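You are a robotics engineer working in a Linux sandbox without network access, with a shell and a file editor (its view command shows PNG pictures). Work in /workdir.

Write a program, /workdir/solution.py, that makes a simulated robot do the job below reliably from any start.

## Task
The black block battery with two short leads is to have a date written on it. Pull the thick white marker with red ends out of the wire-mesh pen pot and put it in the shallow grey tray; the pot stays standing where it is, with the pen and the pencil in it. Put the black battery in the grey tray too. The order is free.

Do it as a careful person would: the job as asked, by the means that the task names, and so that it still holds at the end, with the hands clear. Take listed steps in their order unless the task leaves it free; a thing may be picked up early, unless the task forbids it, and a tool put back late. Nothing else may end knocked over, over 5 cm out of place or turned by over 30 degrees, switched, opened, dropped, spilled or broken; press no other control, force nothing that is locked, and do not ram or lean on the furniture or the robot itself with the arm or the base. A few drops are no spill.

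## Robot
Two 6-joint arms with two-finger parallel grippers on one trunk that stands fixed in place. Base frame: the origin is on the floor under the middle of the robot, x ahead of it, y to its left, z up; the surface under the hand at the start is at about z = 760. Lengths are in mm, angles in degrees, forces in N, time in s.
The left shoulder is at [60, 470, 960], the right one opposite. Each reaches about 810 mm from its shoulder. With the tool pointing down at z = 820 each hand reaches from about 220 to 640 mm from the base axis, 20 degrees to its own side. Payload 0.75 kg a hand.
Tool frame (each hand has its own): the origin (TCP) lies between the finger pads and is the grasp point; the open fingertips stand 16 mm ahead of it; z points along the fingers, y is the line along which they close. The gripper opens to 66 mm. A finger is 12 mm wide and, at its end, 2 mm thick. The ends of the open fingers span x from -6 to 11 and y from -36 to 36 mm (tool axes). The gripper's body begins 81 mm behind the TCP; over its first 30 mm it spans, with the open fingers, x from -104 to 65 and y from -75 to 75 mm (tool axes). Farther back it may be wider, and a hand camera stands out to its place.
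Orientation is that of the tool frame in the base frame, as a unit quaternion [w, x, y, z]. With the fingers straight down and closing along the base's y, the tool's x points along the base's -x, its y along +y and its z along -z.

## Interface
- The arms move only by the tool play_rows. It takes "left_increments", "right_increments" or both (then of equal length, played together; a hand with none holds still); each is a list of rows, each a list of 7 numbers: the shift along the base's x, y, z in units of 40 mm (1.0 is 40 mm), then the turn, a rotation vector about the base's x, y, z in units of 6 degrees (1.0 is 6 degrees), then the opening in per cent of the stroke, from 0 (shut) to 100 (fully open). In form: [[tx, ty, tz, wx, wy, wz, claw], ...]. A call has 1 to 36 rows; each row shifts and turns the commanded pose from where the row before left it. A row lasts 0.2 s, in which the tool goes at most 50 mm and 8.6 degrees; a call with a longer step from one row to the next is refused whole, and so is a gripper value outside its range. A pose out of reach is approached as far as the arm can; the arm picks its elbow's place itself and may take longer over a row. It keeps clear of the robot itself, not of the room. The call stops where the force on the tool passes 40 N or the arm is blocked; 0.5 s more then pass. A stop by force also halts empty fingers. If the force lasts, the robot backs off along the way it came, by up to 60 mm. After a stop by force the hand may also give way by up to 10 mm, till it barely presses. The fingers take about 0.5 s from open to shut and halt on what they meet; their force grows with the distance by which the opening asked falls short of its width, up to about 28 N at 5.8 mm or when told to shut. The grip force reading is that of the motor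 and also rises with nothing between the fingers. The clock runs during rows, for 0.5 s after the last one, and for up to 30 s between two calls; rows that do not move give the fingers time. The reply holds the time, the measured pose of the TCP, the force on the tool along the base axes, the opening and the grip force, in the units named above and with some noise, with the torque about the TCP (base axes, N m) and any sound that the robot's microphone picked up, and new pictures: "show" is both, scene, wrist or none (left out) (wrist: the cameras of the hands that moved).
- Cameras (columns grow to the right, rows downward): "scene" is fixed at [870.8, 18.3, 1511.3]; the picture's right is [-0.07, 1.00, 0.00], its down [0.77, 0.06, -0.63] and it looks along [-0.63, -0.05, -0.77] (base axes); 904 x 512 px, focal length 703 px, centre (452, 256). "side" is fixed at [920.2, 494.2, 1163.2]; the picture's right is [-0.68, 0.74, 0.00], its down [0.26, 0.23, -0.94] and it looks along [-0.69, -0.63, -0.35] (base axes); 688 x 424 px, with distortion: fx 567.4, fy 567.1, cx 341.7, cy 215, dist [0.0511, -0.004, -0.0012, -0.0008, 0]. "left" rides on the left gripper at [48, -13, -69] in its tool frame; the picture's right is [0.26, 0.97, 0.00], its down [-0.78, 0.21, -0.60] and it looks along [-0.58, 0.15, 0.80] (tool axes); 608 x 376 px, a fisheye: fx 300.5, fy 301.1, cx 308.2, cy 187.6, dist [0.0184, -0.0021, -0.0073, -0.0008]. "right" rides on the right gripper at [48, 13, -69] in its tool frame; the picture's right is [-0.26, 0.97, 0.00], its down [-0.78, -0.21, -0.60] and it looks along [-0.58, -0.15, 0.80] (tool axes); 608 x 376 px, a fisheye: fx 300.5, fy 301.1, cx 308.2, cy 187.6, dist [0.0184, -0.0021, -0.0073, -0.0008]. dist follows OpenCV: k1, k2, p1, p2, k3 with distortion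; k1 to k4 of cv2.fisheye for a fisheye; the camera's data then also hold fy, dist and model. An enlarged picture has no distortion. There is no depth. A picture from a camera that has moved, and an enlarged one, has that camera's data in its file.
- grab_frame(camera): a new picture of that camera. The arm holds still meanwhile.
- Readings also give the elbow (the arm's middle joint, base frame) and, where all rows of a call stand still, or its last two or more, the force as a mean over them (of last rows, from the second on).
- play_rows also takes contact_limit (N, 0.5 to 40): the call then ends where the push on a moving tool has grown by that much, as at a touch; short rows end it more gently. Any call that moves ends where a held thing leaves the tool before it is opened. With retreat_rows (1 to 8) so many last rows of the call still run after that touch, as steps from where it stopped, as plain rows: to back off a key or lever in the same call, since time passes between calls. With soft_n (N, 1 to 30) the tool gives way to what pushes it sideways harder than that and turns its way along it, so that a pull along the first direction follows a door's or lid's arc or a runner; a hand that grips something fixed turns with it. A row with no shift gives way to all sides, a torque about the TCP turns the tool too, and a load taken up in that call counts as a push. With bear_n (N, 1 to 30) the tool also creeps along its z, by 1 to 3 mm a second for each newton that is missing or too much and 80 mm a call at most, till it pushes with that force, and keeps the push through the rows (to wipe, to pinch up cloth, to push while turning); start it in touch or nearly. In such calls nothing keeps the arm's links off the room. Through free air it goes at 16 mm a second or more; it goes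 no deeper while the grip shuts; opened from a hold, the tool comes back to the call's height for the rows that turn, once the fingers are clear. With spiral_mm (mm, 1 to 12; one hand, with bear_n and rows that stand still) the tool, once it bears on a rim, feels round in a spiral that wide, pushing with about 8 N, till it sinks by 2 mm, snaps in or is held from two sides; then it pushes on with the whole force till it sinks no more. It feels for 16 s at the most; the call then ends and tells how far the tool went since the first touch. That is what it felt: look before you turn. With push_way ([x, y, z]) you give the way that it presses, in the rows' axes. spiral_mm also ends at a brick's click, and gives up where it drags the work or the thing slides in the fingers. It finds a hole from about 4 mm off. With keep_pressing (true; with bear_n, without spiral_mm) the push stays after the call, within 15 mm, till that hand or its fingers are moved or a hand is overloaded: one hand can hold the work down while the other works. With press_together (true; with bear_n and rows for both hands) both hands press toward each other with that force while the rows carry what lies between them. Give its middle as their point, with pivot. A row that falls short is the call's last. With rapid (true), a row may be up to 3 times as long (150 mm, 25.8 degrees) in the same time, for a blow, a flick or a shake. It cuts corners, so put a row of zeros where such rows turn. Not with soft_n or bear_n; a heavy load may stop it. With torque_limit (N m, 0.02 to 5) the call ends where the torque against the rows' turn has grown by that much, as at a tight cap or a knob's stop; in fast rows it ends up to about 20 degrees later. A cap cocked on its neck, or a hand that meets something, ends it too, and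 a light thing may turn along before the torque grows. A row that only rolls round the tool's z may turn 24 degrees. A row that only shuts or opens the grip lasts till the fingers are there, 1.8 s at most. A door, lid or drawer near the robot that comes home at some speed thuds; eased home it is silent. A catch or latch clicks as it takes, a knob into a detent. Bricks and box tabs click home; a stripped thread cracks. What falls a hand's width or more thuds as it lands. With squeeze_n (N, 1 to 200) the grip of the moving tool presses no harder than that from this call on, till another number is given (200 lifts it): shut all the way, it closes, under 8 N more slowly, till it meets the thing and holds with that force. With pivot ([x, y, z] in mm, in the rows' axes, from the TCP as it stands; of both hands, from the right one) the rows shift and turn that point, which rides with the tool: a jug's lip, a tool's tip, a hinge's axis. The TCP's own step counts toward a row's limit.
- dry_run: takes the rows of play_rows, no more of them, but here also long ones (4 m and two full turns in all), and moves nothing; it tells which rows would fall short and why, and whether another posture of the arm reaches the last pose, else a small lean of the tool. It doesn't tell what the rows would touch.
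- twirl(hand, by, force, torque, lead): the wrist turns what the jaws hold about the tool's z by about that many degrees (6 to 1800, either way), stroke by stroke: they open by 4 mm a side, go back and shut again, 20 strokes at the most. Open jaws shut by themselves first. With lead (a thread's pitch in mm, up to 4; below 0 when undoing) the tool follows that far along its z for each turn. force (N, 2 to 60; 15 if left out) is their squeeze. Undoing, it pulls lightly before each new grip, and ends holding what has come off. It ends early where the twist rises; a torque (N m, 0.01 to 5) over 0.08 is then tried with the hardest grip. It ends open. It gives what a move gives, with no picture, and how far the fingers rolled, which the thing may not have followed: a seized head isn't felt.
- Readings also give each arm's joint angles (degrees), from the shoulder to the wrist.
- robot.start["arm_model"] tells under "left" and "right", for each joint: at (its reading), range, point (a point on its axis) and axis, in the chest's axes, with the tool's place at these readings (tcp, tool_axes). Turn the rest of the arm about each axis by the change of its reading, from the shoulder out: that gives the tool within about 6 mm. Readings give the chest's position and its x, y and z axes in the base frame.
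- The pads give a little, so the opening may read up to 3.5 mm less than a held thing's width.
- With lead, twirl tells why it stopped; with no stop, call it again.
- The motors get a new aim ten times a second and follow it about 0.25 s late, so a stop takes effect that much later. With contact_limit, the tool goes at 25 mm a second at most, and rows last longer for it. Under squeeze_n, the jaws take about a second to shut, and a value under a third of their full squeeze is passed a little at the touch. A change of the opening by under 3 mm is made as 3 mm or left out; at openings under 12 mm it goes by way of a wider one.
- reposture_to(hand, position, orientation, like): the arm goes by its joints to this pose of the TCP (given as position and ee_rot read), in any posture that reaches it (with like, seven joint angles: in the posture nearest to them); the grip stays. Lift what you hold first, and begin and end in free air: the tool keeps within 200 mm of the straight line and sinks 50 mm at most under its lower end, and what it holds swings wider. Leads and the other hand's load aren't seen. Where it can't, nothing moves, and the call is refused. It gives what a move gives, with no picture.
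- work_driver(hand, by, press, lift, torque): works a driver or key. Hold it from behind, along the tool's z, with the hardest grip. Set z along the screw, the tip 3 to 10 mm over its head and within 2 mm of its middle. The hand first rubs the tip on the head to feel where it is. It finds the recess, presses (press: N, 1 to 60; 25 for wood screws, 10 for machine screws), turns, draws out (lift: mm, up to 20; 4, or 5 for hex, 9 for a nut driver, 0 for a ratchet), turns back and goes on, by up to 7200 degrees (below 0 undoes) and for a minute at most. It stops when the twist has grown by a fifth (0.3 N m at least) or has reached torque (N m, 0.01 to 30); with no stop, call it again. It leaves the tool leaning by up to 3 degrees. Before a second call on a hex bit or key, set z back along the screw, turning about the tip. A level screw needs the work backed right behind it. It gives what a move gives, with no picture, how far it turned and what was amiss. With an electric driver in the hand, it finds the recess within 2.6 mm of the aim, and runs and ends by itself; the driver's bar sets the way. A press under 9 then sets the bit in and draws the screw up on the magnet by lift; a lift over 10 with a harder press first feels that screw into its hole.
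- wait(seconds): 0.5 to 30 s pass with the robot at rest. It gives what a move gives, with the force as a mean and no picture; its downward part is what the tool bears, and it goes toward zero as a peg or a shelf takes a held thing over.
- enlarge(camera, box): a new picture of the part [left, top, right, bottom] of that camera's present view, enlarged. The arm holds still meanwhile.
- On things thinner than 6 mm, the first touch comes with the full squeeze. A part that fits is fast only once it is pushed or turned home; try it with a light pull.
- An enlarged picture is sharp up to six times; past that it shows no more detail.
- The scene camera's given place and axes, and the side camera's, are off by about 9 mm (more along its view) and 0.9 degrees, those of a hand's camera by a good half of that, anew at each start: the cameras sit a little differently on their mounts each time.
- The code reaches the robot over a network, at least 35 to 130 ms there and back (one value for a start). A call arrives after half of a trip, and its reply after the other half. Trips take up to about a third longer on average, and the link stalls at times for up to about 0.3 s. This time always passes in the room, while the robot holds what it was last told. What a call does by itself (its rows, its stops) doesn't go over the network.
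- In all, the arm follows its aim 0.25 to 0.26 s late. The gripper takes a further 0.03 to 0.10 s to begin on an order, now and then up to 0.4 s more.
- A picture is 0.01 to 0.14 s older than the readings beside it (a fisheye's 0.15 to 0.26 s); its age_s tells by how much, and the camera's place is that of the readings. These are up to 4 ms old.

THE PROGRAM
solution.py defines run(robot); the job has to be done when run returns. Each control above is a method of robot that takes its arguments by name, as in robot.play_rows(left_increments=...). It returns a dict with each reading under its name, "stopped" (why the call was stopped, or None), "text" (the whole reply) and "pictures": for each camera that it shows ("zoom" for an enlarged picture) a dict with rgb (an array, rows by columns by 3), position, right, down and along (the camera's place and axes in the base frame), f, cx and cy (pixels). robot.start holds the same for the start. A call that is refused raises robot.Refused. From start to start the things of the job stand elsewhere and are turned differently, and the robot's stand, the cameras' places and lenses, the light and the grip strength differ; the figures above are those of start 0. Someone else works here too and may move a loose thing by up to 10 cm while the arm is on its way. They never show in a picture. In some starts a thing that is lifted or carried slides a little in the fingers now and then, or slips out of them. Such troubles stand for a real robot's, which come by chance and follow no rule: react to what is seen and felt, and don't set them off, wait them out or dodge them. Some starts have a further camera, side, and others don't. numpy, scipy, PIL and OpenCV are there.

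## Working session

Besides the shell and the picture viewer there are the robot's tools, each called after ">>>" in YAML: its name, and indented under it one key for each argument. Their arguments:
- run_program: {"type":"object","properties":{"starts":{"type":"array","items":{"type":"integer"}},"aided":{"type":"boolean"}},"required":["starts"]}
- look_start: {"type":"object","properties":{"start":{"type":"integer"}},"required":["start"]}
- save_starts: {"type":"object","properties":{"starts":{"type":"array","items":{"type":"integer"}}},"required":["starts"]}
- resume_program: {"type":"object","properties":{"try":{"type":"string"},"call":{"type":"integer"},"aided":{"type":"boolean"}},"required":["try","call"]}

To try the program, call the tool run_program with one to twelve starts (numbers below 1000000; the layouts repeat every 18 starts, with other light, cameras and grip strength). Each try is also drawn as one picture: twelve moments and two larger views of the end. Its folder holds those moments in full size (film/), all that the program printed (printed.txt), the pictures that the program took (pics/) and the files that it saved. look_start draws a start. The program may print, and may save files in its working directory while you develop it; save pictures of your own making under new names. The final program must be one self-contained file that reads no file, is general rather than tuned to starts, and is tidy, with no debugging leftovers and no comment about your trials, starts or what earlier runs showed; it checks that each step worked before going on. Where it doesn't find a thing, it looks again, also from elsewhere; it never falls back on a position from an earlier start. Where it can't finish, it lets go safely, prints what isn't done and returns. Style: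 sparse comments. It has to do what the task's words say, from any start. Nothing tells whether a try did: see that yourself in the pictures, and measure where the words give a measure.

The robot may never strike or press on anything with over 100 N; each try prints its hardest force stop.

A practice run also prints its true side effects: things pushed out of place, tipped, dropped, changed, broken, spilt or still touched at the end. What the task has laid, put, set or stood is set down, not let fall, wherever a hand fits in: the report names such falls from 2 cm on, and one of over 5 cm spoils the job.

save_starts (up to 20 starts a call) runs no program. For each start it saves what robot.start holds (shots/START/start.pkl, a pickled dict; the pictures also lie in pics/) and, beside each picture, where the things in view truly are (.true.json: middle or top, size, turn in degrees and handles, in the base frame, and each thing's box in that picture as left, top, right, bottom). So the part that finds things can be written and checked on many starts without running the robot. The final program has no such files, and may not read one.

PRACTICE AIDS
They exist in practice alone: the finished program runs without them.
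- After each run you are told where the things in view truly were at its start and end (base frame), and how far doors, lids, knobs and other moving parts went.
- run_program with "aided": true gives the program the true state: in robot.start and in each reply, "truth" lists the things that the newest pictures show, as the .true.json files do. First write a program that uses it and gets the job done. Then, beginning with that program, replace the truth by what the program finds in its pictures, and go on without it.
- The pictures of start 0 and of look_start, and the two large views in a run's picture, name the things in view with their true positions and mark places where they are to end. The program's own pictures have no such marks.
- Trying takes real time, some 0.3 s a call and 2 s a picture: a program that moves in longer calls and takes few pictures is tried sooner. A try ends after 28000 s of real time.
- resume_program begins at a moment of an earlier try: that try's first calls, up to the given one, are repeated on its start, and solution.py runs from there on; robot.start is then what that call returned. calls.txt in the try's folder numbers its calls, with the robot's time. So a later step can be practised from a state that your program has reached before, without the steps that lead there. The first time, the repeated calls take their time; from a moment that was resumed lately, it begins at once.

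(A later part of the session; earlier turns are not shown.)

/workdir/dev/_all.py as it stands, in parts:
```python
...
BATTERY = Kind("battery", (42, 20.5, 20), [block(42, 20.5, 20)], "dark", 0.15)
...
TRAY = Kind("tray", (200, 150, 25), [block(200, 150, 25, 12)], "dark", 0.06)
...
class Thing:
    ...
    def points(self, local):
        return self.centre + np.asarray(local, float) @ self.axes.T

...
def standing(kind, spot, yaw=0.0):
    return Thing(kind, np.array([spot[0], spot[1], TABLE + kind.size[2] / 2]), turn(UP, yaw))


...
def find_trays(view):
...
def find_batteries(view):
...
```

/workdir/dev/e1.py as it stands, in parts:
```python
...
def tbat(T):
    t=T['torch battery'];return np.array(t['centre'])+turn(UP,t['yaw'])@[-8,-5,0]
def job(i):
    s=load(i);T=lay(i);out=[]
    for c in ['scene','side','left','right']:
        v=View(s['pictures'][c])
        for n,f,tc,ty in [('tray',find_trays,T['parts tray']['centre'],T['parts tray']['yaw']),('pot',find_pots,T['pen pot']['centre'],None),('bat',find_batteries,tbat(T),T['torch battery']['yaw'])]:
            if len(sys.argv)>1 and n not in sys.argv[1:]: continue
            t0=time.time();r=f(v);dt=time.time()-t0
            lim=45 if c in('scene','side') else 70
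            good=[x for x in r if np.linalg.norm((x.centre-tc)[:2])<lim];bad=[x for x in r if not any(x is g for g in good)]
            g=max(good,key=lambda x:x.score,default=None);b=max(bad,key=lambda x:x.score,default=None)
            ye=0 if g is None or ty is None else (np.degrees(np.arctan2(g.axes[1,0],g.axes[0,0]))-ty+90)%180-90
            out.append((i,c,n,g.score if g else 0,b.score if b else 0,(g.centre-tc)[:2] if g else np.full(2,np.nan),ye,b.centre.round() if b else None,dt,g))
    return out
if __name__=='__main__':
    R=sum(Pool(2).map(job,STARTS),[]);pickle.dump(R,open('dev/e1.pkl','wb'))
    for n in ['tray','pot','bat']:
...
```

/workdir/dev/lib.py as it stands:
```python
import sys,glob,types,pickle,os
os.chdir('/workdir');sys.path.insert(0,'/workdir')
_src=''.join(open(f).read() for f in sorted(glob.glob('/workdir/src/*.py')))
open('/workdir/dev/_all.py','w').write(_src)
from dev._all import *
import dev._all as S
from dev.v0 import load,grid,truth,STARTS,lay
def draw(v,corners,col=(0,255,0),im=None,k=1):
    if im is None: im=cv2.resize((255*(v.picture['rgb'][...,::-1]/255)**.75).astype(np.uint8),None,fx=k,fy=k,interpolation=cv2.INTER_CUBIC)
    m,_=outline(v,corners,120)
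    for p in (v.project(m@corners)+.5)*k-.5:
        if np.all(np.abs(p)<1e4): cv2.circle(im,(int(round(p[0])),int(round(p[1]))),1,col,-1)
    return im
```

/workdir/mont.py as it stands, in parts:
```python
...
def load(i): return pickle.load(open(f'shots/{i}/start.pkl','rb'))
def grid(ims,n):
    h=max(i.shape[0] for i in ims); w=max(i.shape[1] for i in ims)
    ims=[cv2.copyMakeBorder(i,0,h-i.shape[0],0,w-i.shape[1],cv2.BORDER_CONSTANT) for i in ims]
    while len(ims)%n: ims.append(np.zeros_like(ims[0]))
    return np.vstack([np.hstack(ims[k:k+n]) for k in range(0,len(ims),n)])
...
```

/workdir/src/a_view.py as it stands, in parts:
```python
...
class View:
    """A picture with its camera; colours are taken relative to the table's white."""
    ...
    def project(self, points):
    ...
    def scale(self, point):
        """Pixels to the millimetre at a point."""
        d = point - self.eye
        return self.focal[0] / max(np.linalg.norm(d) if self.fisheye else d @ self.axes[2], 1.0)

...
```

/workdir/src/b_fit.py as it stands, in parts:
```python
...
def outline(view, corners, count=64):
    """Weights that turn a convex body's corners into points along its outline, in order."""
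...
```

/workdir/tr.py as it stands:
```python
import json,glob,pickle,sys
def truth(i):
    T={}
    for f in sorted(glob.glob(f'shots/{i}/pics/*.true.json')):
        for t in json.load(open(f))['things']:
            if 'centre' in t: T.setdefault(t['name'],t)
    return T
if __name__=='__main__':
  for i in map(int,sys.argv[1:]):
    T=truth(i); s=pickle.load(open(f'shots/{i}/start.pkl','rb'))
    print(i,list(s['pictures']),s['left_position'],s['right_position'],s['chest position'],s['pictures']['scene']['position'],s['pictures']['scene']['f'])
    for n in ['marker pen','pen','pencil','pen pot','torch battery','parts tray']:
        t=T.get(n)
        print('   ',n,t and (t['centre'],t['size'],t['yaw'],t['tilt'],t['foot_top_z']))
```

```bash
cd /workdir; cat > dev/s1.py <<'E'
from lib import *
def crop(v,th,rad,n=220,txt='',others=()):
    u=v.project(th.centre);r=rad*v.scale(th.centre);k=n/2/r
    M=np.array([[1/k,0,u[0]-r],[0,1/k,u[1]-r]])
    im=cv2.warpAffine(np.uint8(255*np.clip(v.picture['rgb']/v.white.mean()*.8,0,1)**.8)[...,::-1].copy(),M,(n,n),flags=cv2.INTER_CUBIC|cv2.WARP_INVERSE_MAP)
    for t in (th,*others):
      for part in t.kind.parts:
        c=t.points(part);m,_=outline(v,c,50)
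        for p in (v.project(m@c)-(u-r))*k: cv2.circle(im,(int(round(p[0])),int(round(p[1]))),1,(0,255,0),-1)
    cv2.putText(im,txt,(2,12),0,.42,(0,0,255));return im
if __name__=='__main__':
    R=pickle.load(open('dev/e1.pkl','rb'));ims=[]
    for i,c in [(36,'scene'),(76,'scene'),(83,'scene'),(0,'scene'),(1,'scene'),(20,'side'),(27,'side'),(41,'side')]:
        v=View(load(i)['pictures'][c]);r=find_trays(v);t=lay(i)['parts tray']
        th=r[0] if r else standing(TRAY,t['centre'],t['yaw']);ims.append(crop(v,th,160,txt=f'{i}{c} {th.score:.2f}'))
    for i,c in [(2,'scene'),(87,'scene'),(69,'scene'),(95,'scene'),(96,'scene'),(777777,'scene'),(153,'scene'),(14,'side'),(32,'side'),(33,'side'),(81,'side'),(73,'side')]:
        v=View(load(i)['pictures'][c]);r=find_batteries(v);tc=np.array(lay(i)['torch battery']['centre'])
        g=[x for x in r if np.linalg.norm(x.centre-tc)<50];b=[x for x in r if np.linalg.norm(x.centre-tc)>=50]
        for l in (g,b):
            th=max(l,key=lambda x:x.score,default=standing(BATTERY,tc));ims.append(crop(v,th,60,txt=f'{i}{c} {th.score:.2f} {th.centre[:2].round()}'))
    cv2.imwrite('v/a.png',grid(ims,8))
E
python3 dev/s1.py
```

```text
(no output)
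```

View /workdir/v/a.png

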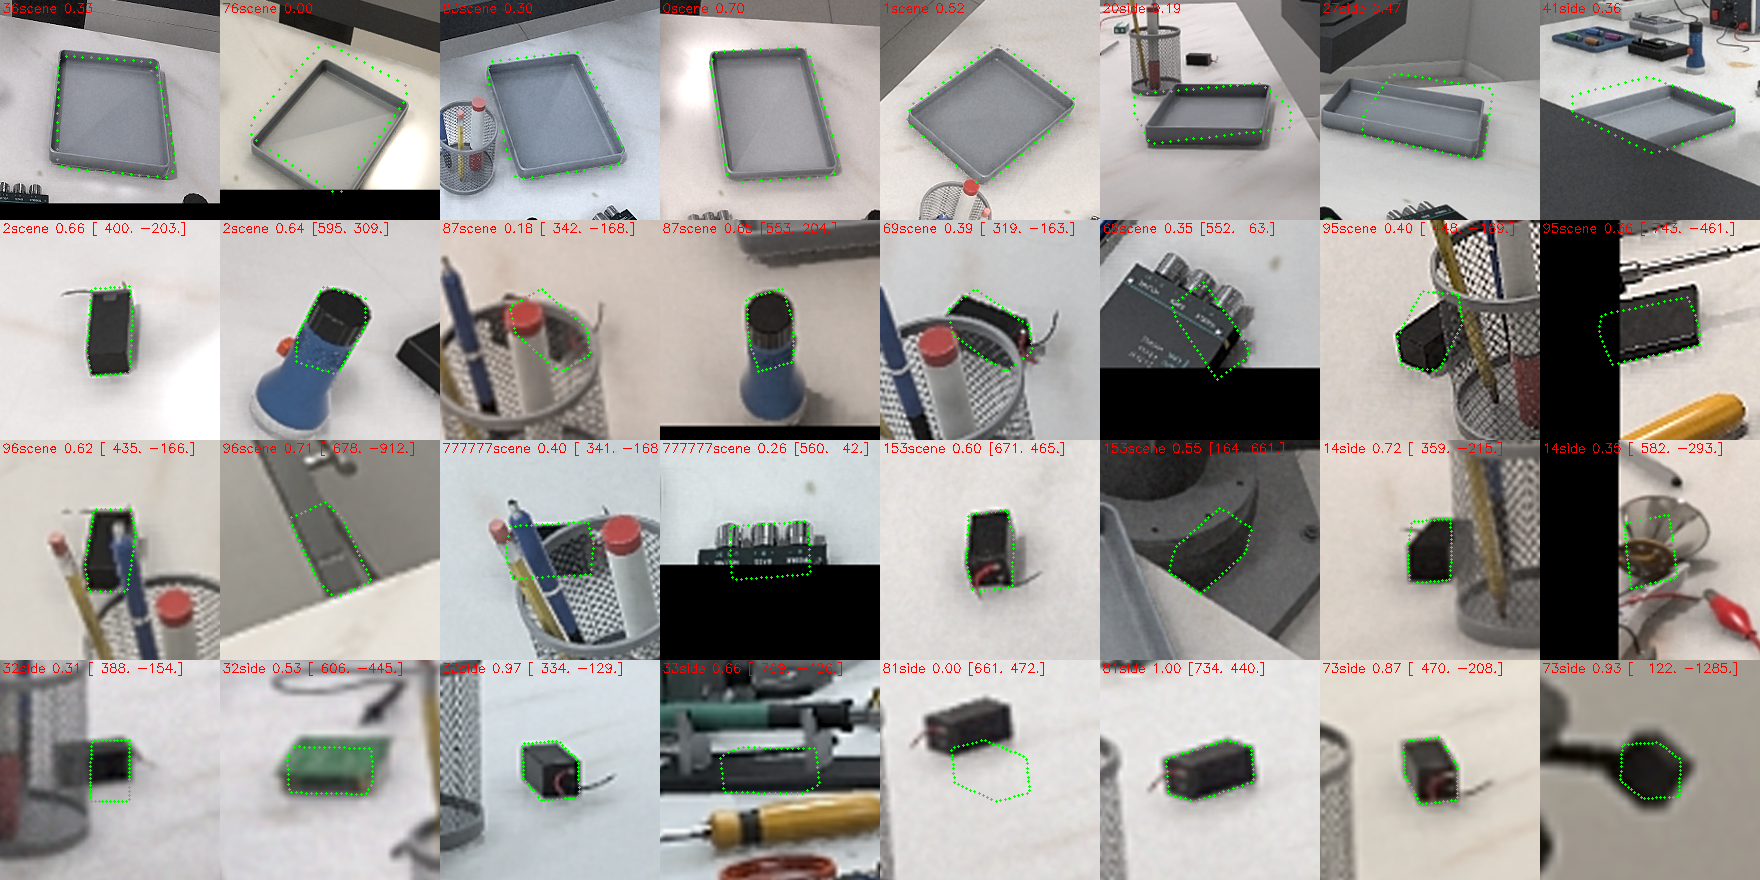

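```bash
cd /workdir; ls; ls src dev; cat src/a_view.py src/b_fit.py
```

```text
dev
g.py
mont.py
pics
runs
shots
solution.py
src
start0
tr.py
v
dev:
_all.py
e1.pkl
e1.py
lib.py
m1.py
m2.py
p1.py
p2.py
probe_lib.py
prof.py
s1.py
v0.py

src:
a_view.py
b_fit.py
c_find.py
"""Put the marker from the pen pot and the black battery into the grey tray."""
from dataclasses import dataclass, replace
from functools import cached_property
from itertools import product

import cv2
import numpy as np
from scipy import ndimage
from scipy.linalg import block_diag
from scipy.spatial.transform import Rotation

TABLE = 760.0
UP = np.array([0.0, 0.0, 1.0])


def unit(v):
    return v / (np.linalg.norm(v, axis=-1, keepdims=True) + 1e-12)


def heading(degrees):
    a = np.radians(degrees)
    return np.stack([np.cos(a), np.sin(a), np.zeros_like(a)], -1)


def turn(axis, degrees):
    return Rotation.from_rotvec(np.radians(degrees)[..., None] * axis).as_matrix()


def block(length, width, height, rounding=0.0):
    arc = heading(np.arange(0, 91, 30) if rounding else np.zeros(1)) * rounding
    quarter = arc + [length / 2 - rounding, width / 2 - rounding, height / 2]
    return np.concatenate([quarter * signs for signs in product((-1, 1), repeat=3)])


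def cylinder(radius, low, high):
    ring = heading(np.arange(0, 360, 12)) * radius
    return np.concatenate([ring + low * UP, ring + high * UP])


class View:
    """A picture with its camera; colours are taken relative to the table's white."""

    def __init__(self, picture, white=None, shift=0.0):
        self.picture = picture
        self.eye = np.array(picture["position"], float) + shift
        self.axes = np.array([picture[k] for k in ("right", "down", "along")], float)
        self.focal = np.array([picture["f"], picture.get("fy", picture["f"])])
        self.middle = np.array([picture["cx"], picture["cy"]]) - 0.5
        self.fisheye = picture.get("model") == "fisheye"
        rgb = cv2.GaussianBlur(picture["rgb"].astype(np.float32), (0, 0), 0.7)
        self.size = np.array(rgb.shape[1::-1])
        self.white = self.table_white(rgb) if white is None else white
        self.tone = rgb / self.white + np.float32(0.01)

    def table_white(self, rgb):
        spots = np.array(list(product(range(200, 800, 10), range(-800, 800, 10), [TABLE])))
        pixels = self.project(spots)
        pixels = pixels[self.shows(pixels)].astype(int)
        colours = rgb[pixels[:, 1], pixels[:, 0]] if len(pixels) > 300 else rgb[::4, ::4].reshape(-1, 3)
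        level = colours.sum(1)
        top = np.percentile(level, 90)
        return np.median(colours[(level >= 0.8 * top) & (level <= top)], 0) + 1

    def project(self, points):
        c = (points - self.eye) @ self.axes.T
        k = self.picture.get("dist")
        if self.fisheye:
            r = np.hypot(c[..., :1], c[..., 1:2]) + 1e-9
            angle = np.arctan2(r, c[..., 2:])
            flat = c[..., :2] / r * angle * np.polyval([*k[3::-1], 1], np.minimum(angle, 1.3) ** 2)
        else:
            flat = c[..., :2] / np.maximum(c[..., 2:], 1e-3)
            if k is not None:
                r2 = np.minimum((flat ** 2).sum(-1, keepdims=True), 1.5)
                flat = flat * np.polyval([k[4], k[1], k[0], 1], r2)
        return flat * self.focal + self.middle

    def ray(self, pixel):
        aim = np.array(pixel, float)
        for _ in range(8):
            flat = (aim - self.middle) / self.focal
            r = np.hypot(*flat)
            local = [*(flat * np.sinc(r / np.pi)), np.cos(r)] if self.fisheye else [*flat, 1]
            ray = unit(local @ self.axes)
            aim += pixel - self.project(self.eye + 100 * ray)
        return ray

    def at_height(self, pixel, z):
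        ray = self.ray(pixel)
        return self.eye + ray * (z - self.eye[2]) / min(ray[2], -1e-3)

    def shows(self, pixels, border=1):
        return ((pixels >= border) & (pixels <= self.size - 1 - border)).all(-1)

    def scale(self, point):
        """Pixels to the millimetre at a point."""
        d = point - self.eye
        return self.focal[0] / max(np.linalg.norm(d) if self.fisheye else d @ self.axes[2], 1.0)

    def read(self, image, pixels):
        return ndimage.map_coordinates(image, [pixels[..., 1], pixels[..., 0]], np.float32, order=1, mode="nearest")

    def sample(self, image, points):
        pixels = self.project(points)
        return self.read(image, pixels) * self.shows(pixels)

    @cached_property
    def level(self):
        return self.tone.mean(2)

    @cached_property
    def dark(self):
        return -np.sqrt(self.level)

    @cached_property
    def bluish(self):
        soft = cv2.GaussianBlur(self.tone, (0, 0), 1.5)
        return np.log(soft[..., 2] / soft[..., 0])

    @cached_property
    def red(self):
        r, g, b = np.moveaxis(self.tone, 2, 0)
        return (r - np.maximum(g, b)) / (r + 0.05)

    @cached_property
    def yellow(self):
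        r, g, b = np.moveaxis(self.tone, 2, 0)
        return (np.minimum(r, g) - b) / (g + 0.1)

    @cached_property
    def blue(self):
        r, g, b = np.moveaxis(self.tone, 2, 0)
        return (b - np.maximum(r, g)) / (b + 0.1)


def outline(view, corners, count=64):
    """Weights that turn a convex body's corners into points along its outline, in order."""
    rays = unit(corners - view.eye)
    ahead = unit(rays.mean(0))
    across = unit(np.cross(view.axes[1], ahead))
    flat = rays @ np.array([across, np.cross(ahead, across)]).T / (rays @ ahead).clip(0.05)[:, None]
    ring = cv2.convexHull(np.float32(flat * 1000), returnPoints=False)[:, 0]
    ring = np.append(ring, ring[0])
    run = np.append(0, np.cumsum(np.linalg.norm(np.diff(flat[ring], axis=0), axis=1)))
    along = np.interp((np.arange(count) + 0.5) / count * run[-1], run, np.arange(len(ring)))
    edge, part = along.astype(int), along[:, None] % 1
    pick = np.eye(len(corners))
    start, end = pick[ring[edge]], pick[ring[edge + 1]]
    return start + part * (end - start), end - start


def find_edges(view, image, points, tangents, reach):
    """Where the image drops most steeply along the outward normal of each point."""
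    pixels = view.project(points)
    tangents = unit(view.project(points + 0.01 * tangents) - pixels)
    normals = np.stack([tangents[:, 1], -tangents[:, 0]], 1)
    steps = np.linspace(-reach, reach, 2 * int(np.clip(4 * reach, 8, 40)) + 1)
    line = pixels[:, None] + steps[:, None] * normals[:, None]
    span = max(1.5, reach / 12) * normals[:, None]
    drop = sum(view.read(image, line + k * tangents[:, None] - span)
               - view.read(image, line + k * tangents[:, None] + span) for k in (-1, 0, 1)) / 3
    drop *= view.shows(line, 3)
    best = (drop * (1 - 0.3 * (steps / reach) ** 2)).argmax(1)
    strength = drop[np.arange(len(best)), best] * (np.abs(steps[best]) < reach)
    return pixels + steps[best, None] * normals, normals, strength


def fit(view, image, parts, spread, reach, contrast):
    """Fit the outlines of parts(change) to the image's edges.

    Gives the change and, for each part, the share of its outline that lies on an edge.
    """
    spread = np.array(spread, float)
    step = np.zeros(len(spread))
    scale = view.scale(np.concatenate(parts(step)).mean(0))
    tight = max(2.0, 0.8 * scale)
    for span in np.geomspace(max(reach * scale, 1.5 * tight), 1.5 * tight, 6):
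        bodies = parts(step * spread)
        mix, tangent = (block_diag(*m) for m in zip(*(outline(view, body) for body in bodies)))
        corners = np.concatenate(bodies)
        found, normals, strength = find_edges(view, image, mix @ corners, tangent @ corners, span)
        trust = np.clip(strength / contrast, 0, 1) ** 2

        def misfit(at):
            return ((view.project(mix @ np.concatenate(parts(at * spread))) - found) * normals).sum(1)

        miss = misfit(step)
        slope = np.stack([misfit(step + 1e-3 * d) - miss for d in np.eye(len(step))], 1) / 1e-3
        change = np.zeros(len(step))
        for width in (span, span / 2, span / 4, span / 4):
            weight = trust / (1 + ((miss + slope @ change) / width) ** 2) ** 2 / (span / 2) ** 2
            normal = slope.T @ (slope * weight[:, None]) + np.eye(len(step))
            change = -np.linalg.solve(normal, slope.T @ (miss * weight) + step)
        step += change
    return step * spread, (trust * (np.abs(misfit(step)) < 0.6 * tight)).reshape(len(bodies), -1).mean(1)
```

```bash
cd /workdir; cat src/c_find.py; cat dev/lib.py dev/v0.py dev/probe_lib.py
```

```text
def rod(radius, start, end):
    return cylinder(radius, start, end)[:, [2, 0, 1]]


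@dataclass(frozen=True)
class Kind:
    """A thing's size and the convex parts that stand out in a View's channel; x is its long axis."""
    name: str
    size: tuple
    parts: list
    channel: str
    contrast: float


BATTERY = Kind("battery", (42, 20.5, 20), [block(42, 20.5, 20)], "dark", 0.15)
MARKER = Kind("marker", (135, 18, 18), [rod(9, -67.5, -27), rod(8.5, 59.5, 67.5)], "red", 0.15)
TRAY = Kind("tray", (200, 150, 25), [block(200, 150, 25, 12)], "dark", 0.06)
POT = Kind("pot", (80, 80, 98), [cylinder(39.5, -49, 49)], "dark", 0.05)


@dataclass(frozen=True)
class Thing:
    kind: Kind
    centre: np.ndarray
    axes: np.ndarray
    score: float = 0.0

    def points(self, local):
        return self.centre + np.asarray(local, float) @ self.axes.T

    def local(self, points):
        return (points - self.centre) @ self.axes

    def moved(self, change):
        swing = Rotation.from_rotvec(change[3:], degrees=True).as_matrix()
        return replace(self, centre=self.centre + change[:3], axes=swing @ self.axes)

    def fitted(self, view, reach, spread=(20, 20, 0.1, 0.1, 0.1, 15)):
        kind = self.kind

        def parts(change):
            moved = self.moved(change)
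            return [moved.points(part) for part in kind.parts]

        change, support = fit(view, getattr(view, kind.channel), parts, spread, reach, kind.contrast)
        return replace(self.moved(change), score=float(support.max() + support.mean()) / 2)

    def pixels(self, view, image, grow=1.0):
        """The image's values within the outline."""
        hull = view.project(self.points(np.concatenate(self.kind.parts) * grow))
        mask = np.zeros(image.shape, np.uint8)
        cv2.fillConvexPoly(mask, cv2.convexHull(hull.clip(-5000, 5000).round().astype(np.int32)), 1)
        return image[mask > 0] if mask.any() else np.zeros(1, image.dtype)


def standing(kind, spot, yaw=0.0):
    return Thing(kind, np.array([spot[0], spot[1], TABLE + kind.size[2] / 2]), turn(UP, yaw))


CELL = 4
PLAN = np.stack(np.meshgrid(np.arange(-100, 900, CELL), np.arange(-1250, 1250, CELL), [0.0], indexing="ij"), -1)[:, :, 0]
STENCIL = np.stack(np.meshgrid(*[np.arange(-140, 141, CELL)] * 2, [0.0], indexing="ij"), -1)[:, :, 0]


def from_above(view, image, z):
    pixels = view.project(PLAN + z * UP).clip(-9, 9999).astype(np.float32)
    return cv2.remap(image.astype(np.float32), pixels, None, cv2.INTER_LINEAR)


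def share(plan, stencil):
    return cv2.filter2D(plan, -1, np.float32(stencil / stencil.sum()), borderType=cv2.BORDER_CONSTANT)


def peaks(score, least, count=3):
    cells = np.argwhere((score == ndimage.maximum_filter(score, 21)) & (score > least))
    return sorted(map(tuple, cells), key=lambda cell: -score[cell])[:count]


def blobs(mask):
    _, _, stats, middles = cv2.connectedComponentsWithStats(mask.astype(np.uint8))
    return list(zip(middles[1:], stats[1:, cv2.CC_STAT_AREA]))


def within_reach(point, reach=850):
    return point[0] > -100 and np.hypot(point[0] - 60, abs(point[1]) - 470) < reach


def tray_grey(view):
    return (view.bluish > 0.05) & (view.bluish < 0.3) & (view.level > 0.3) & (view.level < 1.05)


def judged_tray(view, tray, reach=20):
    tray = tray.fitted(view, reach)
    return replace(tray, score=tray.score * min(1.0, 2 * tray.pixels(view, tray_grey(view), 0.8).mean()))


def find_trays(view):
    grey = from_above(view, tray_grey(view), TABLE + 12)
    yaws, scores = np.arange(0.0, 180, 10), []
    for yaw in yaws:
        beyond = (np.abs(STENCIL @ turn(UP, yaw))[..., :2] - (100, 75)).max(-1)
        scores.append(share(grey, beyond < 0) - 0.7 * share(grey, (beyond > 10) & (beyond < 25)))
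    best = np.argmax(scores, 0)
    return [judged_tray(view, standing(TRAY, PLAN[cell], yaws[best[cell]])) for cell in peaks(np.max(scores, 0), 0.3)]


def judged_pot(view, pot, reach=12):
    pot = pot.fitted(view, reach)
    upper = replace(pot, centre=pot.centre + 25 * UP)
    area = view.scale(pot.centre) ** 2
    sticks = sum(min(1.0, (upper.pixels(view, colour) > 0.15).sum() / area / 60) for colour in (view.yellow, view.blue))
    level = pot.pixels(view, view.level, 0.9)
    return replace(pot, score=pot.score * (0.3 + 0.35 * sticks) * min(1.0, 1.5 * np.mean((level > 0.2) & (level < 0.85))))


def find_pots(view):
    soft = cv2.GaussianBlur(view.level, (0, 0), 1.5)
    grey, bare = (soft > 0.2) & (soft < 0.8) & ~((view.bluish > 0.08) & tray_grey(view)), soft > 0.8
    radius = np.linalg.norm(STENCIL, axis=-1)
    score = sum(share(from_above(view, grey, TABLE + z), radius < 36) for z in (5, 45, 90)) / 3
    score += 0.7 * share(from_above(view, bare, TABLE + 10), (radius > 46) & (radius < 58))
    for colour in (view.yellow, view.blue):
        score += 0.15 * np.minimum(1, 40 * share(from_above(view, colour > 0.15, TABLE + 100), radius < 48))
    return [judged_pot(view, standing(POT, PLAN[cell])) for cell in peaks(score, 0.7, 4)]


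def judged_battery(view, battery, reach=5, **how):
    battery = battery.fitted(view, reach, **how)
    black = (view.level < 0.5) & (np.maximum(view.red, view.blue) < 0.3) & (view.tone[..., 1] < 1.3 * view.level + 0.03)
    return replace(battery, score=battery.score * battery.pixels(view, black, 0.8).mean() ** 2)


def batteries_at(view, spot, **how):
    flat = [standing(BATTERY, spot, yaw) for yaw in np.arange(0.0, 180, 15)]
    on_end = [Thing(BATTERY, flat[0].centre + 11 * UP, turn(UP, yaw)[:, [2, 0, 1]]) for yaw in np.arange(0.0, 90, 15)]
    on_end = [replace(b, centre=view.at_height(view.project(flat[0].centre), b.centre[2])) for b in on_end]
    best = [min(group, key=lambda b: b.pixels(view, view.level).mean()) for group in (flat, on_end)]
    return max((judged_battery(view, b, **how) for b in best), key=lambda b: b.score)


def find_batteries(view):
    found = []
    for limit in (0.25, 0.45):
        for middle, area in blobs(ndimage.binary_opening(view.level < limit, np.ones((4, 4)))):
            spot = view.at_height(middle, TABLE + 10)
            if (within_reach(spot) and 400 < area / view.scale(spot) ** 2 < 2200
                    and not any(b.score > 0.6 and np.linalg.norm(b.centre - spot) < 15 for b in found)):
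                found.append(batteries_at(view, spot))
    return found
import sys,glob,types,pickle,os
os.chdir('/workdir');sys.path.insert(0,'/workdir')
_src=''.join(open(f).read() for f in sorted(glob.glob('/workdir/src/*.py')))
open('/workdir/dev/_all.py','w').write(_src)
from dev._all import *
import dev._all as S
from dev.v0 import load,grid,truth,STARTS,lay
def draw(v,corners,col=(0,255,0),im=None,k=1):
    if im is None: im=cv2.resize((255*(v.picture['rgb'][...,::-1]/255)**.75).astype(np.uint8),None,fx=k,fy=k,interpolation=cv2.INTER_CUBIC)
    m,_=outline(v,corners,120)
    for p in (v.project(m@corners)+.5)*k-.5:
        if np.all(np.abs(p)<1e4): cv2.circle(im,(int(round(p[0])),int(round(p[1]))),1,col,-1)
    return im
import sys,os,pickle,numpy as np,cv2
sys.path.insert(0,'/workdir')
from mont import load,grid
from tr import truth
STARTS=sorted(int(d) for d in os.listdir('/workdir/shots'))
def lay(i):
    T=truth(i)
    if i<18 or i>1000: return T
    T0=truth(i%18); T0.update(T); return T0
class V0:
    def __init__(s,p):
        s.p=p;s.rgb=p['rgb'].astype(np.float32);s.eye=np.array(p['position'],float);s.axes=np.array([p['right'],p['down'],p['along']],float)
    def project(s,X):
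        p=s.p;c=(np.asarray(X,float)-s.eye)@s.axes.T
        x,y,z=c[...,0],c[...,1],c[...,2];d=p.get('dist')
        if p.get('model')=='fisheye':
            r=np.hypot(x,y)+1e-9;t=np.arctan2(r,z);t2=np.minimum(t,1.3)**2
            k=t*(1+t2*(d[0]+t2*(d[1]+t2*(d[2]+t2*d[3]))))/r;u,v=x*k,y*k
        else:
            z=np.maximum(z,1e-3);u,v=x/z,y/z
            if d is not None:
                r2=np.minimum(u*u+v*v,1.5);k=1+r2*(d[0]+r2*(d[1]+r2*d[4]))
                u,v=u*k+2*d[2]*u*v+d[3]*(r2+2*u*u),v*k+d[2]*(r2+2*v*v)+2*d[3]*u*v
        return np.stack([p['cx']+p['f']*u,p['cy']+p.get('fy',p['f'])*v],-1)
    def ortho(s,z,x0=150,x1=800,y0=-450,y1=500,st=2):
        X,Y=np.meshgrid(np.arange(x0,x1,st),np.arange(y0,y1,st),indexing='ij')
        m=s.project(np.stack([X,Y,np.full(X.shape,z)],-1)).astype(np.float32)
        return cv2.remap(s.rgb,m[...,0],m[...,1],1)
import numpy as np, pickle, cv2
from scipy.spatial.transform import Rotation as Rot
LOG=[]
def keep(tag,r):
    LOG.append((tag,r)); return r
def dump():
    pickle.dump(LOG,open('log.pkl','wb'))
def pose(r,h):
    w,x,y,z=r[h+'_ee_rot']; return np.array(r[h+'_position'],float),Rot.from_quat([x,y,z,w])
DOWN=Rot.from_matrix(np.diag([-1.,1,-1]))
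def ori(az,tilt,spin=0):
    return Rot.from_euler('z',az,degrees=True)*Rot.from_euler('y',-tilt,degrees=True)*DOWN*Rot.from_euler('z',spin,degrees=True)
class Arm:
    def __init__(s,robot,h):
        s.robot=robot;s.h=h;s.p,s.R=pose(robot.start,h);s.g=100
        s.S=np.array([60,470 if h=='left' else -470,960.])
    def az(s,p): return np.degrees(np.arctan2(p[1]-s.S[1],p[0]-s.S[0]))
    def go(s,p,R=None,tag='',step=25,hold=1,g=None,**k):
        p=np.array(p,float); R=s.R if R is None else R
        if g is not None: s.g=g
        d=p-s.p; w=(R*s.R.inv()).as_rotvec(degrees=True)
        n=int(max(1,np.ceil(np.linalg.norm(d)/step),np.ceil(np.linalg.norm(w)/6)))
        rows=[list(map(float,[*(d/n/40),*(w/n/6),s.g]))]*n+[[0,0,0,0,0,0,s.g]]*hold
        r=s.robot.play_rows(**{s.h+'_increments':rows},**k)
        s.p,s.R=p,R
        q,Q=pose(r,s.h)
        print(tag,'t',r['time'],'cmd',p.round(1),'err',(q-p).round(1),(Q*R.inv()).as_rotvec(degrees=True).round(1),'F',r[s.h+'_force'],'j',r[s.h+'_joint angles'],'w',r[s.h+'_gripper_width'],r['stopped'])
        return keep(tag,r)
```

```bash
cd /workdir; cat dev/e1.py dev/s1.py dev/p2.py tr.py mont.py g.py; cat shots/0/pics/*scene*.true.json | head -80
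```

```text
from lib import *
import time
from multiprocessing import Pool
cv2.setNumThreads(1)
def tbat(T):
    t=T['torch battery'];return np.array(t['centre'])+turn(UP,t['yaw'])@[-8,-5,0]
def job(i):
    s=load(i);T=lay(i);out=[]
    for c in ['scene','side','left','right']:
        v=View(s['pictures'][c])
        for n,f,tc,ty in [('tray',find_trays,T['parts tray']['centre'],T['parts tray']['yaw']),('pot',find_pots,T['pen pot']['centre'],None),('bat',find_batteries,tbat(T),T['torch battery']['yaw'])]:
            if len(sys.argv)>1 and n not in sys.argv[1:]: continue
            t0=time.time();r=f(v);dt=time.time()-t0
            lim=45 if c in('scene','side') else 70
            good=[x for x in r if np.linalg.norm((x.centre-tc)[:2])<lim];bad=[x for x in r if not any(x is g for g in good)]
            g=max(good,key=lambda x:x.score,default=None);b=max(bad,key=lambda x:x.score,default=None)
            ye=0 if g is None or ty is None else (np.degrees(np.arctan2(g.axes[1,0],g.axes[0,0]))-ty+90)%180-90
            out.append((i,c,n,g.score if g else 0,b.score if b else 0,(g.centre-tc)[:2] if g else np.full(2,np.nan),ye,b.centre.round() if b else None,dt,g))
    return out
if __name__=='__main__':
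    R=sum(Pool(2).map(job,STARTS),[]);pickle.dump(R,open('dev/e1.pkl','wb'))
    for n in ['tray','pot','bat']:
        for c in ['scene','side','left','right']:
            r=[x for x in R if x[1]==c and x[2]==n]
            if not r: continue
            P=lambda a,q=[0,2,10,50,90,98,100]:np.nanpercentile(a,q).round(2)
            print(n,c,'good',P([x[3] for x in r]),'bad',P([x[4] for x in r],[50,90,98,100]),'err',P([np.linalg.norm(x[5]) for x in r],[50,90,100]),'yaw',P([abs(x[6]) for x in r],[50,90,100]),'t',P([x[8] for x in r],[50,100]))
            if c in('scene','side'): print('   ',[(x[0],round(float(x[3]),2),round(float(x[4]),2)) for x in r if x[3]<x[4]+.15 or x[3]<.35])
from lib import *
def crop(v,th,rad,n=220,txt='',others=()):
    u=v.project(th.centre);r=rad*v.scale(th.centre);k=n/2/r
    M=np.array([[1/k,0,u[0]-r],[0,1/k,u[1]-r]])
    im=cv2.warpAffine(np.uint8(255*np.clip(v.picture['rgb']/v.white.mean()*.8,0,1)**.8)[...,::-1].copy(),M,(n,n),flags=cv2.INTER_CUBIC|cv2.WARP_INVERSE_MAP)
    for t in (th,*others):
      for part in t.kind.parts:
        c=t.points(part);m,_=outline(v,c,50)
        for p in (v.project(m@c)-(u-r))*k: cv2.circle(im,(int(round(p[0])),int(round(p[1]))),1,(0,255,0),-1)
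    cv2.putText(im,txt,(2,12),0,.42,(0,0,255));return im
if __name__=='__main__':
    R=pickle.load(open('dev/e1.pkl','rb'));ims=[]
    for i,c in [(36,'scene'),(76,'scene'),(83,'scene'),(0,'scene'),(1,'scene'),(20,'side'),(27,'side'),(41,'side')]:
        v=View(load(i)['pictures'][c]);r=find_trays(v);t=lay(i)['parts tray']
        th=r[0] if r else standing(TRAY,t['centre'],t['yaw']);ims.append(crop(v,th,160,txt=f'{i}{c} {th.score:.2f}'))
    for i,c in [(2,'scene'),(87,'scene'),(69,'scene'),(95,'scene'),(96,'scene'),(777777,'scene'),(153,'scene'),(14,'side'),(32,'side'),(33,'side'),(81,'side'),(73,'side')]:
        v=View(load(i)['pictures'][c]);r=find_batteries(v);tc=np.array(lay(i)['torch battery']['centre'])
        g=[x for x in r if np.linalg.norm(x.centre-tc)<50];b=[x for x in r if np.linalg.norm(x.centre-tc)>=50]
        for l in (g,b):
            th=max(l,key=lambda x:x.score,default=standing(BATTERY,tc));ims.append(crop(v,th,60,txt=f'{i}{c} {th.score:.2f} {th.centre[:2].round()}'))
    cv2.imwrite('v/a.png',grid(ims,8))
def proj(p,X):
    d=np.array(X)-p['position'];z=d@p['along'];return np.array([p['cx']+p['f']*(d@p['right'])/z,p['cy']+p['f']*(d@p['down'])/z])
def zoom(robot,cam,X,rad,tag):
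    p=robot.start['pictures'][cam];c=proj(p,X);r=rad*p['f']/np.linalg.norm(np.array(X)-p['position']);h,w=p['rgb'].shape[:2]
    return keep(tag,robot.enlarge(camera=cam,box=[int(max(0,c[0]-r)),int(max(0,c[1]-r)),int(min(w,c[0]+r)),int(min(h,c[1]+r))]))
def settle(A,p,R,tag,n=3,**k):
    r=A.go(p,R,tag=tag)
    for i in range(n):
        q,Q=pose(r,A.h)
        r=A.go(A.p+(p-q),R*Q.inv()*A.R,tag=tag+'c',**(k if i==n-1 else {}))
        print('     left',(pose(r,A.h)[0]-p).round(1),(pose(r,A.h)[1]*R.inv()).as_rotvec(degrees=True).round(1))
    return r
def run(robot):
    keep('start',robot.start)
    R=Arm(robot,'right');L=Arm(robot,'left')
    R.go([380,-500,1000],tag='away')
    P=np.array([480,200,990.]);C=robot.start['pictures']['side']['position']
    v=P+[0,0,70]-C;az=np.degrees(np.arctan2(v[1],v[0]))
    for k,(a,g) in enumerate([(az+90,100),(az+180,100),(az+180,30)]):
        L.g=g
        L.go(P,ori(a,0),tag='prof');L.go(P,tag='prof',show='wrist');zoom(robot,'side',P+[0,0,70],110,'profz')
    L.g=100
    for p,a in [([400,200,960],0),([420,170,880],0),([420,170,880],-90),([500,170,900],-140),([400,170,900],60)]:
        L.go(p,ori(a,0),tag='tray',show='wrist')
    m=np.array([472,-33,885.]);az=-85;O=ori(az,75);z=O.apply([0,0,1])
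    L.go(m-z*130+[0,0,60],ori(az,0),tag='m0')
    L.go(m-z*130+[0,0,40],ori(az,40),tag='m1')
    settle(L,m-z*120,O,'m2',show='wrist')
    settle(L,m-z*50,O,'m3',show='wrist')
    settle(L,m-z*4,O,'m4',show='wrist');zoom(robot,'side',m,90,'mz')
    r=L.go(L.p,g=0,tag='shut',hold=2,show='wrist');print(r['text']);zoom(robot,'side',m,90,'mz')
    for i in range(7):
        r=L.go(L.p+[0,0,20],tag='lift',step=10);print('    ',r['left_position'],r['left_finger_force'])
        if i%2: zoom(robot,'side',m,110,'lz')
    keep('held',robot.grab_frame(camera='left'))
    L.go([430,100,980],ori(-85,45),tag='t')
    L.go([390,165,900],ori(-85,0),tag='t')
    L.go([390,165,880],ori(7,-15),tag='t',show='both')
    L.go([390,165,800],ori(7,-15),tag='t',show='both')
    r=L.go([390,165,755],tag='touch',step=3,contact_limit=4,show='wrist');print(r['text']);zoom(robot,'side',[430,165,800],110,'pz')
    L.go(L.p,tag='stay');L.go(L.p,g=60,tag='open',hold=2,show='wrist');L.go(L.p+[0,0,150],tag='up',show='both')
    dump()
import json,glob,pickle,sys
def truth(i):
    T={}
    for f in sorted(glob.glob(f'shots/{i}/pics/*.true.json')):
        for t in json.load(open(f))['things']:
            if 'centre' in t: T.setdefault(t['name'],t)
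    return T
if __name__=='__main__':
  for i in map(int,sys.argv[1:]):
    T=truth(i); s=pickle.load(open(f'shots/{i}/start.pkl','rb'))
    print(i,list(s['pictures']),s['left_position'],s['right_position'],s['chest position'],s['pictures']['scene']['position'],s['pictures']['scene']['f'])
    for n in ['marker pen','pen','pencil','pen pot','torch battery','parts tray']:
        t=T.get(n)
        print('   ',n,t and (t['centre'],t['size'],t['yaw'],t['tilt'],t['foot_top_z']))
import pickle,cv2,numpy as np,sys
def load(i): return pickle.load(open(f'shots/{i}/start.pkl','rb'))
def grid(ims,n):
    h=max(i.shape[0] for i in ims); w=max(i.shape[1] for i in ims)
    ims=[cv2.copyMakeBorder(i,0,h-i.shape[0],0,w-i.shape[1],cv2.BORDER_CONSTANT) for i in ims]
    while len(ims)%n: ims.append(np.zeros_like(ims[0]))
    return np.vstack([np.hstack(ims[k:k+n]) for k in range(0,len(ims),n)])
if __name__=='__main__':
  for g in range(3):
    ims=[]
    for i in range(g*6,g*6+6):
        im=load(i)['pictures']['scene']['rgb'][...,::-1].copy()
        cv2.putText(im,str(i),(10,30),0,1,(0,255,255),2)
        ims.append(im)
    cv2.imwrite(f'v/scene{g}.png',grid(ims,2))
import sys,cv2,numpy as np
from mont import grid
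out,n,w=sys.argv[1],int(sys.argv[2]),int(sys.argv[3])
ims=[]
for f in sys.argv[4:]:
    im=cv2.imread(f); s=w/max(im.shape[1],im.shape[0]*1.3); im=cv2.resize(im,None,fx=s,fy=s,interpolation=cv2.INTER_AREA)
    cv2.putText(im,f.split('/')[-1][:-4],(4,16),0,.5,(0,255,255),1); ims.append(im)
cv2.imwrite(out,grid(ims,n))
{"time_s": 0.0, "things": [{"name": "marker pen", "centre": [472.0, -33.0, 831.0], "size": [135.0, 20.0, 18.0], "yaw": 17.0, "tilt": 90, "foot_top_z": [764.0, 899.0], "box": [416, 322, 436, 397]}, {"name": "parts tray", "top": [439.0, 168.0, 764.0], "size": [194.0, 144.0], "yaw": 7.0}, {"name": "torch battery", "centre": [502.0, -193.0, 770.0], "size": [58.0, 41.0, 20.0], "yaw": -13.0, "tilt": 0, "foot_top_z": [760.0, 780.0], "box": [266, 374, 302, 424]}, {"name": "pen", "centre": [469.0, -78.0, 835.0], "size": [142.0, 12.0, 10.0], "yaw": 92.0, "tilt": 97, "foot_top_z": [763.0, 906.0], "box": [372, 319, 394, 384]}, {"name": "pencil", "centre": [498.0, -66.0, 849.0], "size": [172.0, 8.0, 8.0], "yaw": 151.0, "tilt": 96, "foot_top_z": [763.0, 935.0], "box": [378, 334, 406, 403]}, {"name": "pen pot", "centre": [470.0, -50.0, 809.0], "size": [80.0, 80.0, 98.0], "yaw": -90.0, "tilt": 0, "foot_top_z": [760.0, 858.0], "box": [373, 316, 449, 422]}, {"name": "parts tray", "centre": [439.0, 168.0, 772.0], "size": [200.0, 150.0, 25.0], "yaw": 7.0, "tilt": 0, "foot_top_z": [760.0, 785.0], "box": [527, 298, 684, 460]}, {"name": "torch tail cap", "centre": [620.0, 270.0, 844.0], "size": [25.0, 25.0, 16.0], "yaw": -90.0, "tilt": 0, "foot_top_z": [836.0, 852.0], "box": [716, 496, 748, 512]}, {"name": "stylus", "centre": [570.0, -350.0, 764.0], "size": [111.0, 8.0, 7.0], "yaw": 75.0, "tilt": 0, "foot_top_z": [760.0, 767.0], "box": [93, 433, 180, 469]}, {"name": "torch reflector",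 "centre": [661.0, -207.0, 777.0], "size": [46.0, 45.0, 23.0], "yaw": -58.0, "tilt": 69, "foot_top_z": [752.0, 802.0]}, {"name": "pocket torch", "centre": [620.0, 270.0, 798.0], "size": [35.0, 35.0, 76.0], "yaw": -90.0, "tilt": 0, "foot_top_z": [760.0, 836.0]}, {"name": "treble knob", "centre": [599.0, 102.0, 771.0], "handles": [[598.0, 102.0, 771.0]], "moves": "turns", "axis": [0.98, 0.22, 0.0], "pivot": [606.0, 103.0, 771.0], "now": 50.0, "shut_open": [-135.0, 135.0], "box": [536, 496, 553, 511]}, {"name": "black lamp wire", "centre": [689.0, -187.0, 782.0], "corners": [[711.0, -174.0, 771.0], [693.0, -170.0, 778.0], [675.0, -202.0, 782.0], [683.0, -208.0, 788.0]], "top_z": 789.0}, {"name": "red clip jaw", "centre": [680.0, -128.0, 767.0], "handles": [[681.0, -123.0, 770.0]], "moves": "turns", "axis": [-0.96, 0.27, 0.0], "pivot": [677.0, -139.0, 767.0], "now": -0.0, "shut_open": [0.0, 14.0]}, {"name": "red clip", "centre": [679.0, -129.0, 764.0], "size": [12.0, 7.0, 48.0], "yaw": 164.0, "tilt": 96, "foot_top_z": [758.0, 771.0]}, {"name": "yellow lamp wire", "centre": [695.0, -197.0, 779.0], "corners": [[705.0, -203.0, 781.0], [713.0, -178.0, 774.0], [668.0, -196.0, 777.0], [692.0, -209.0, 780.0]], "top_z": 782.0}]}
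```

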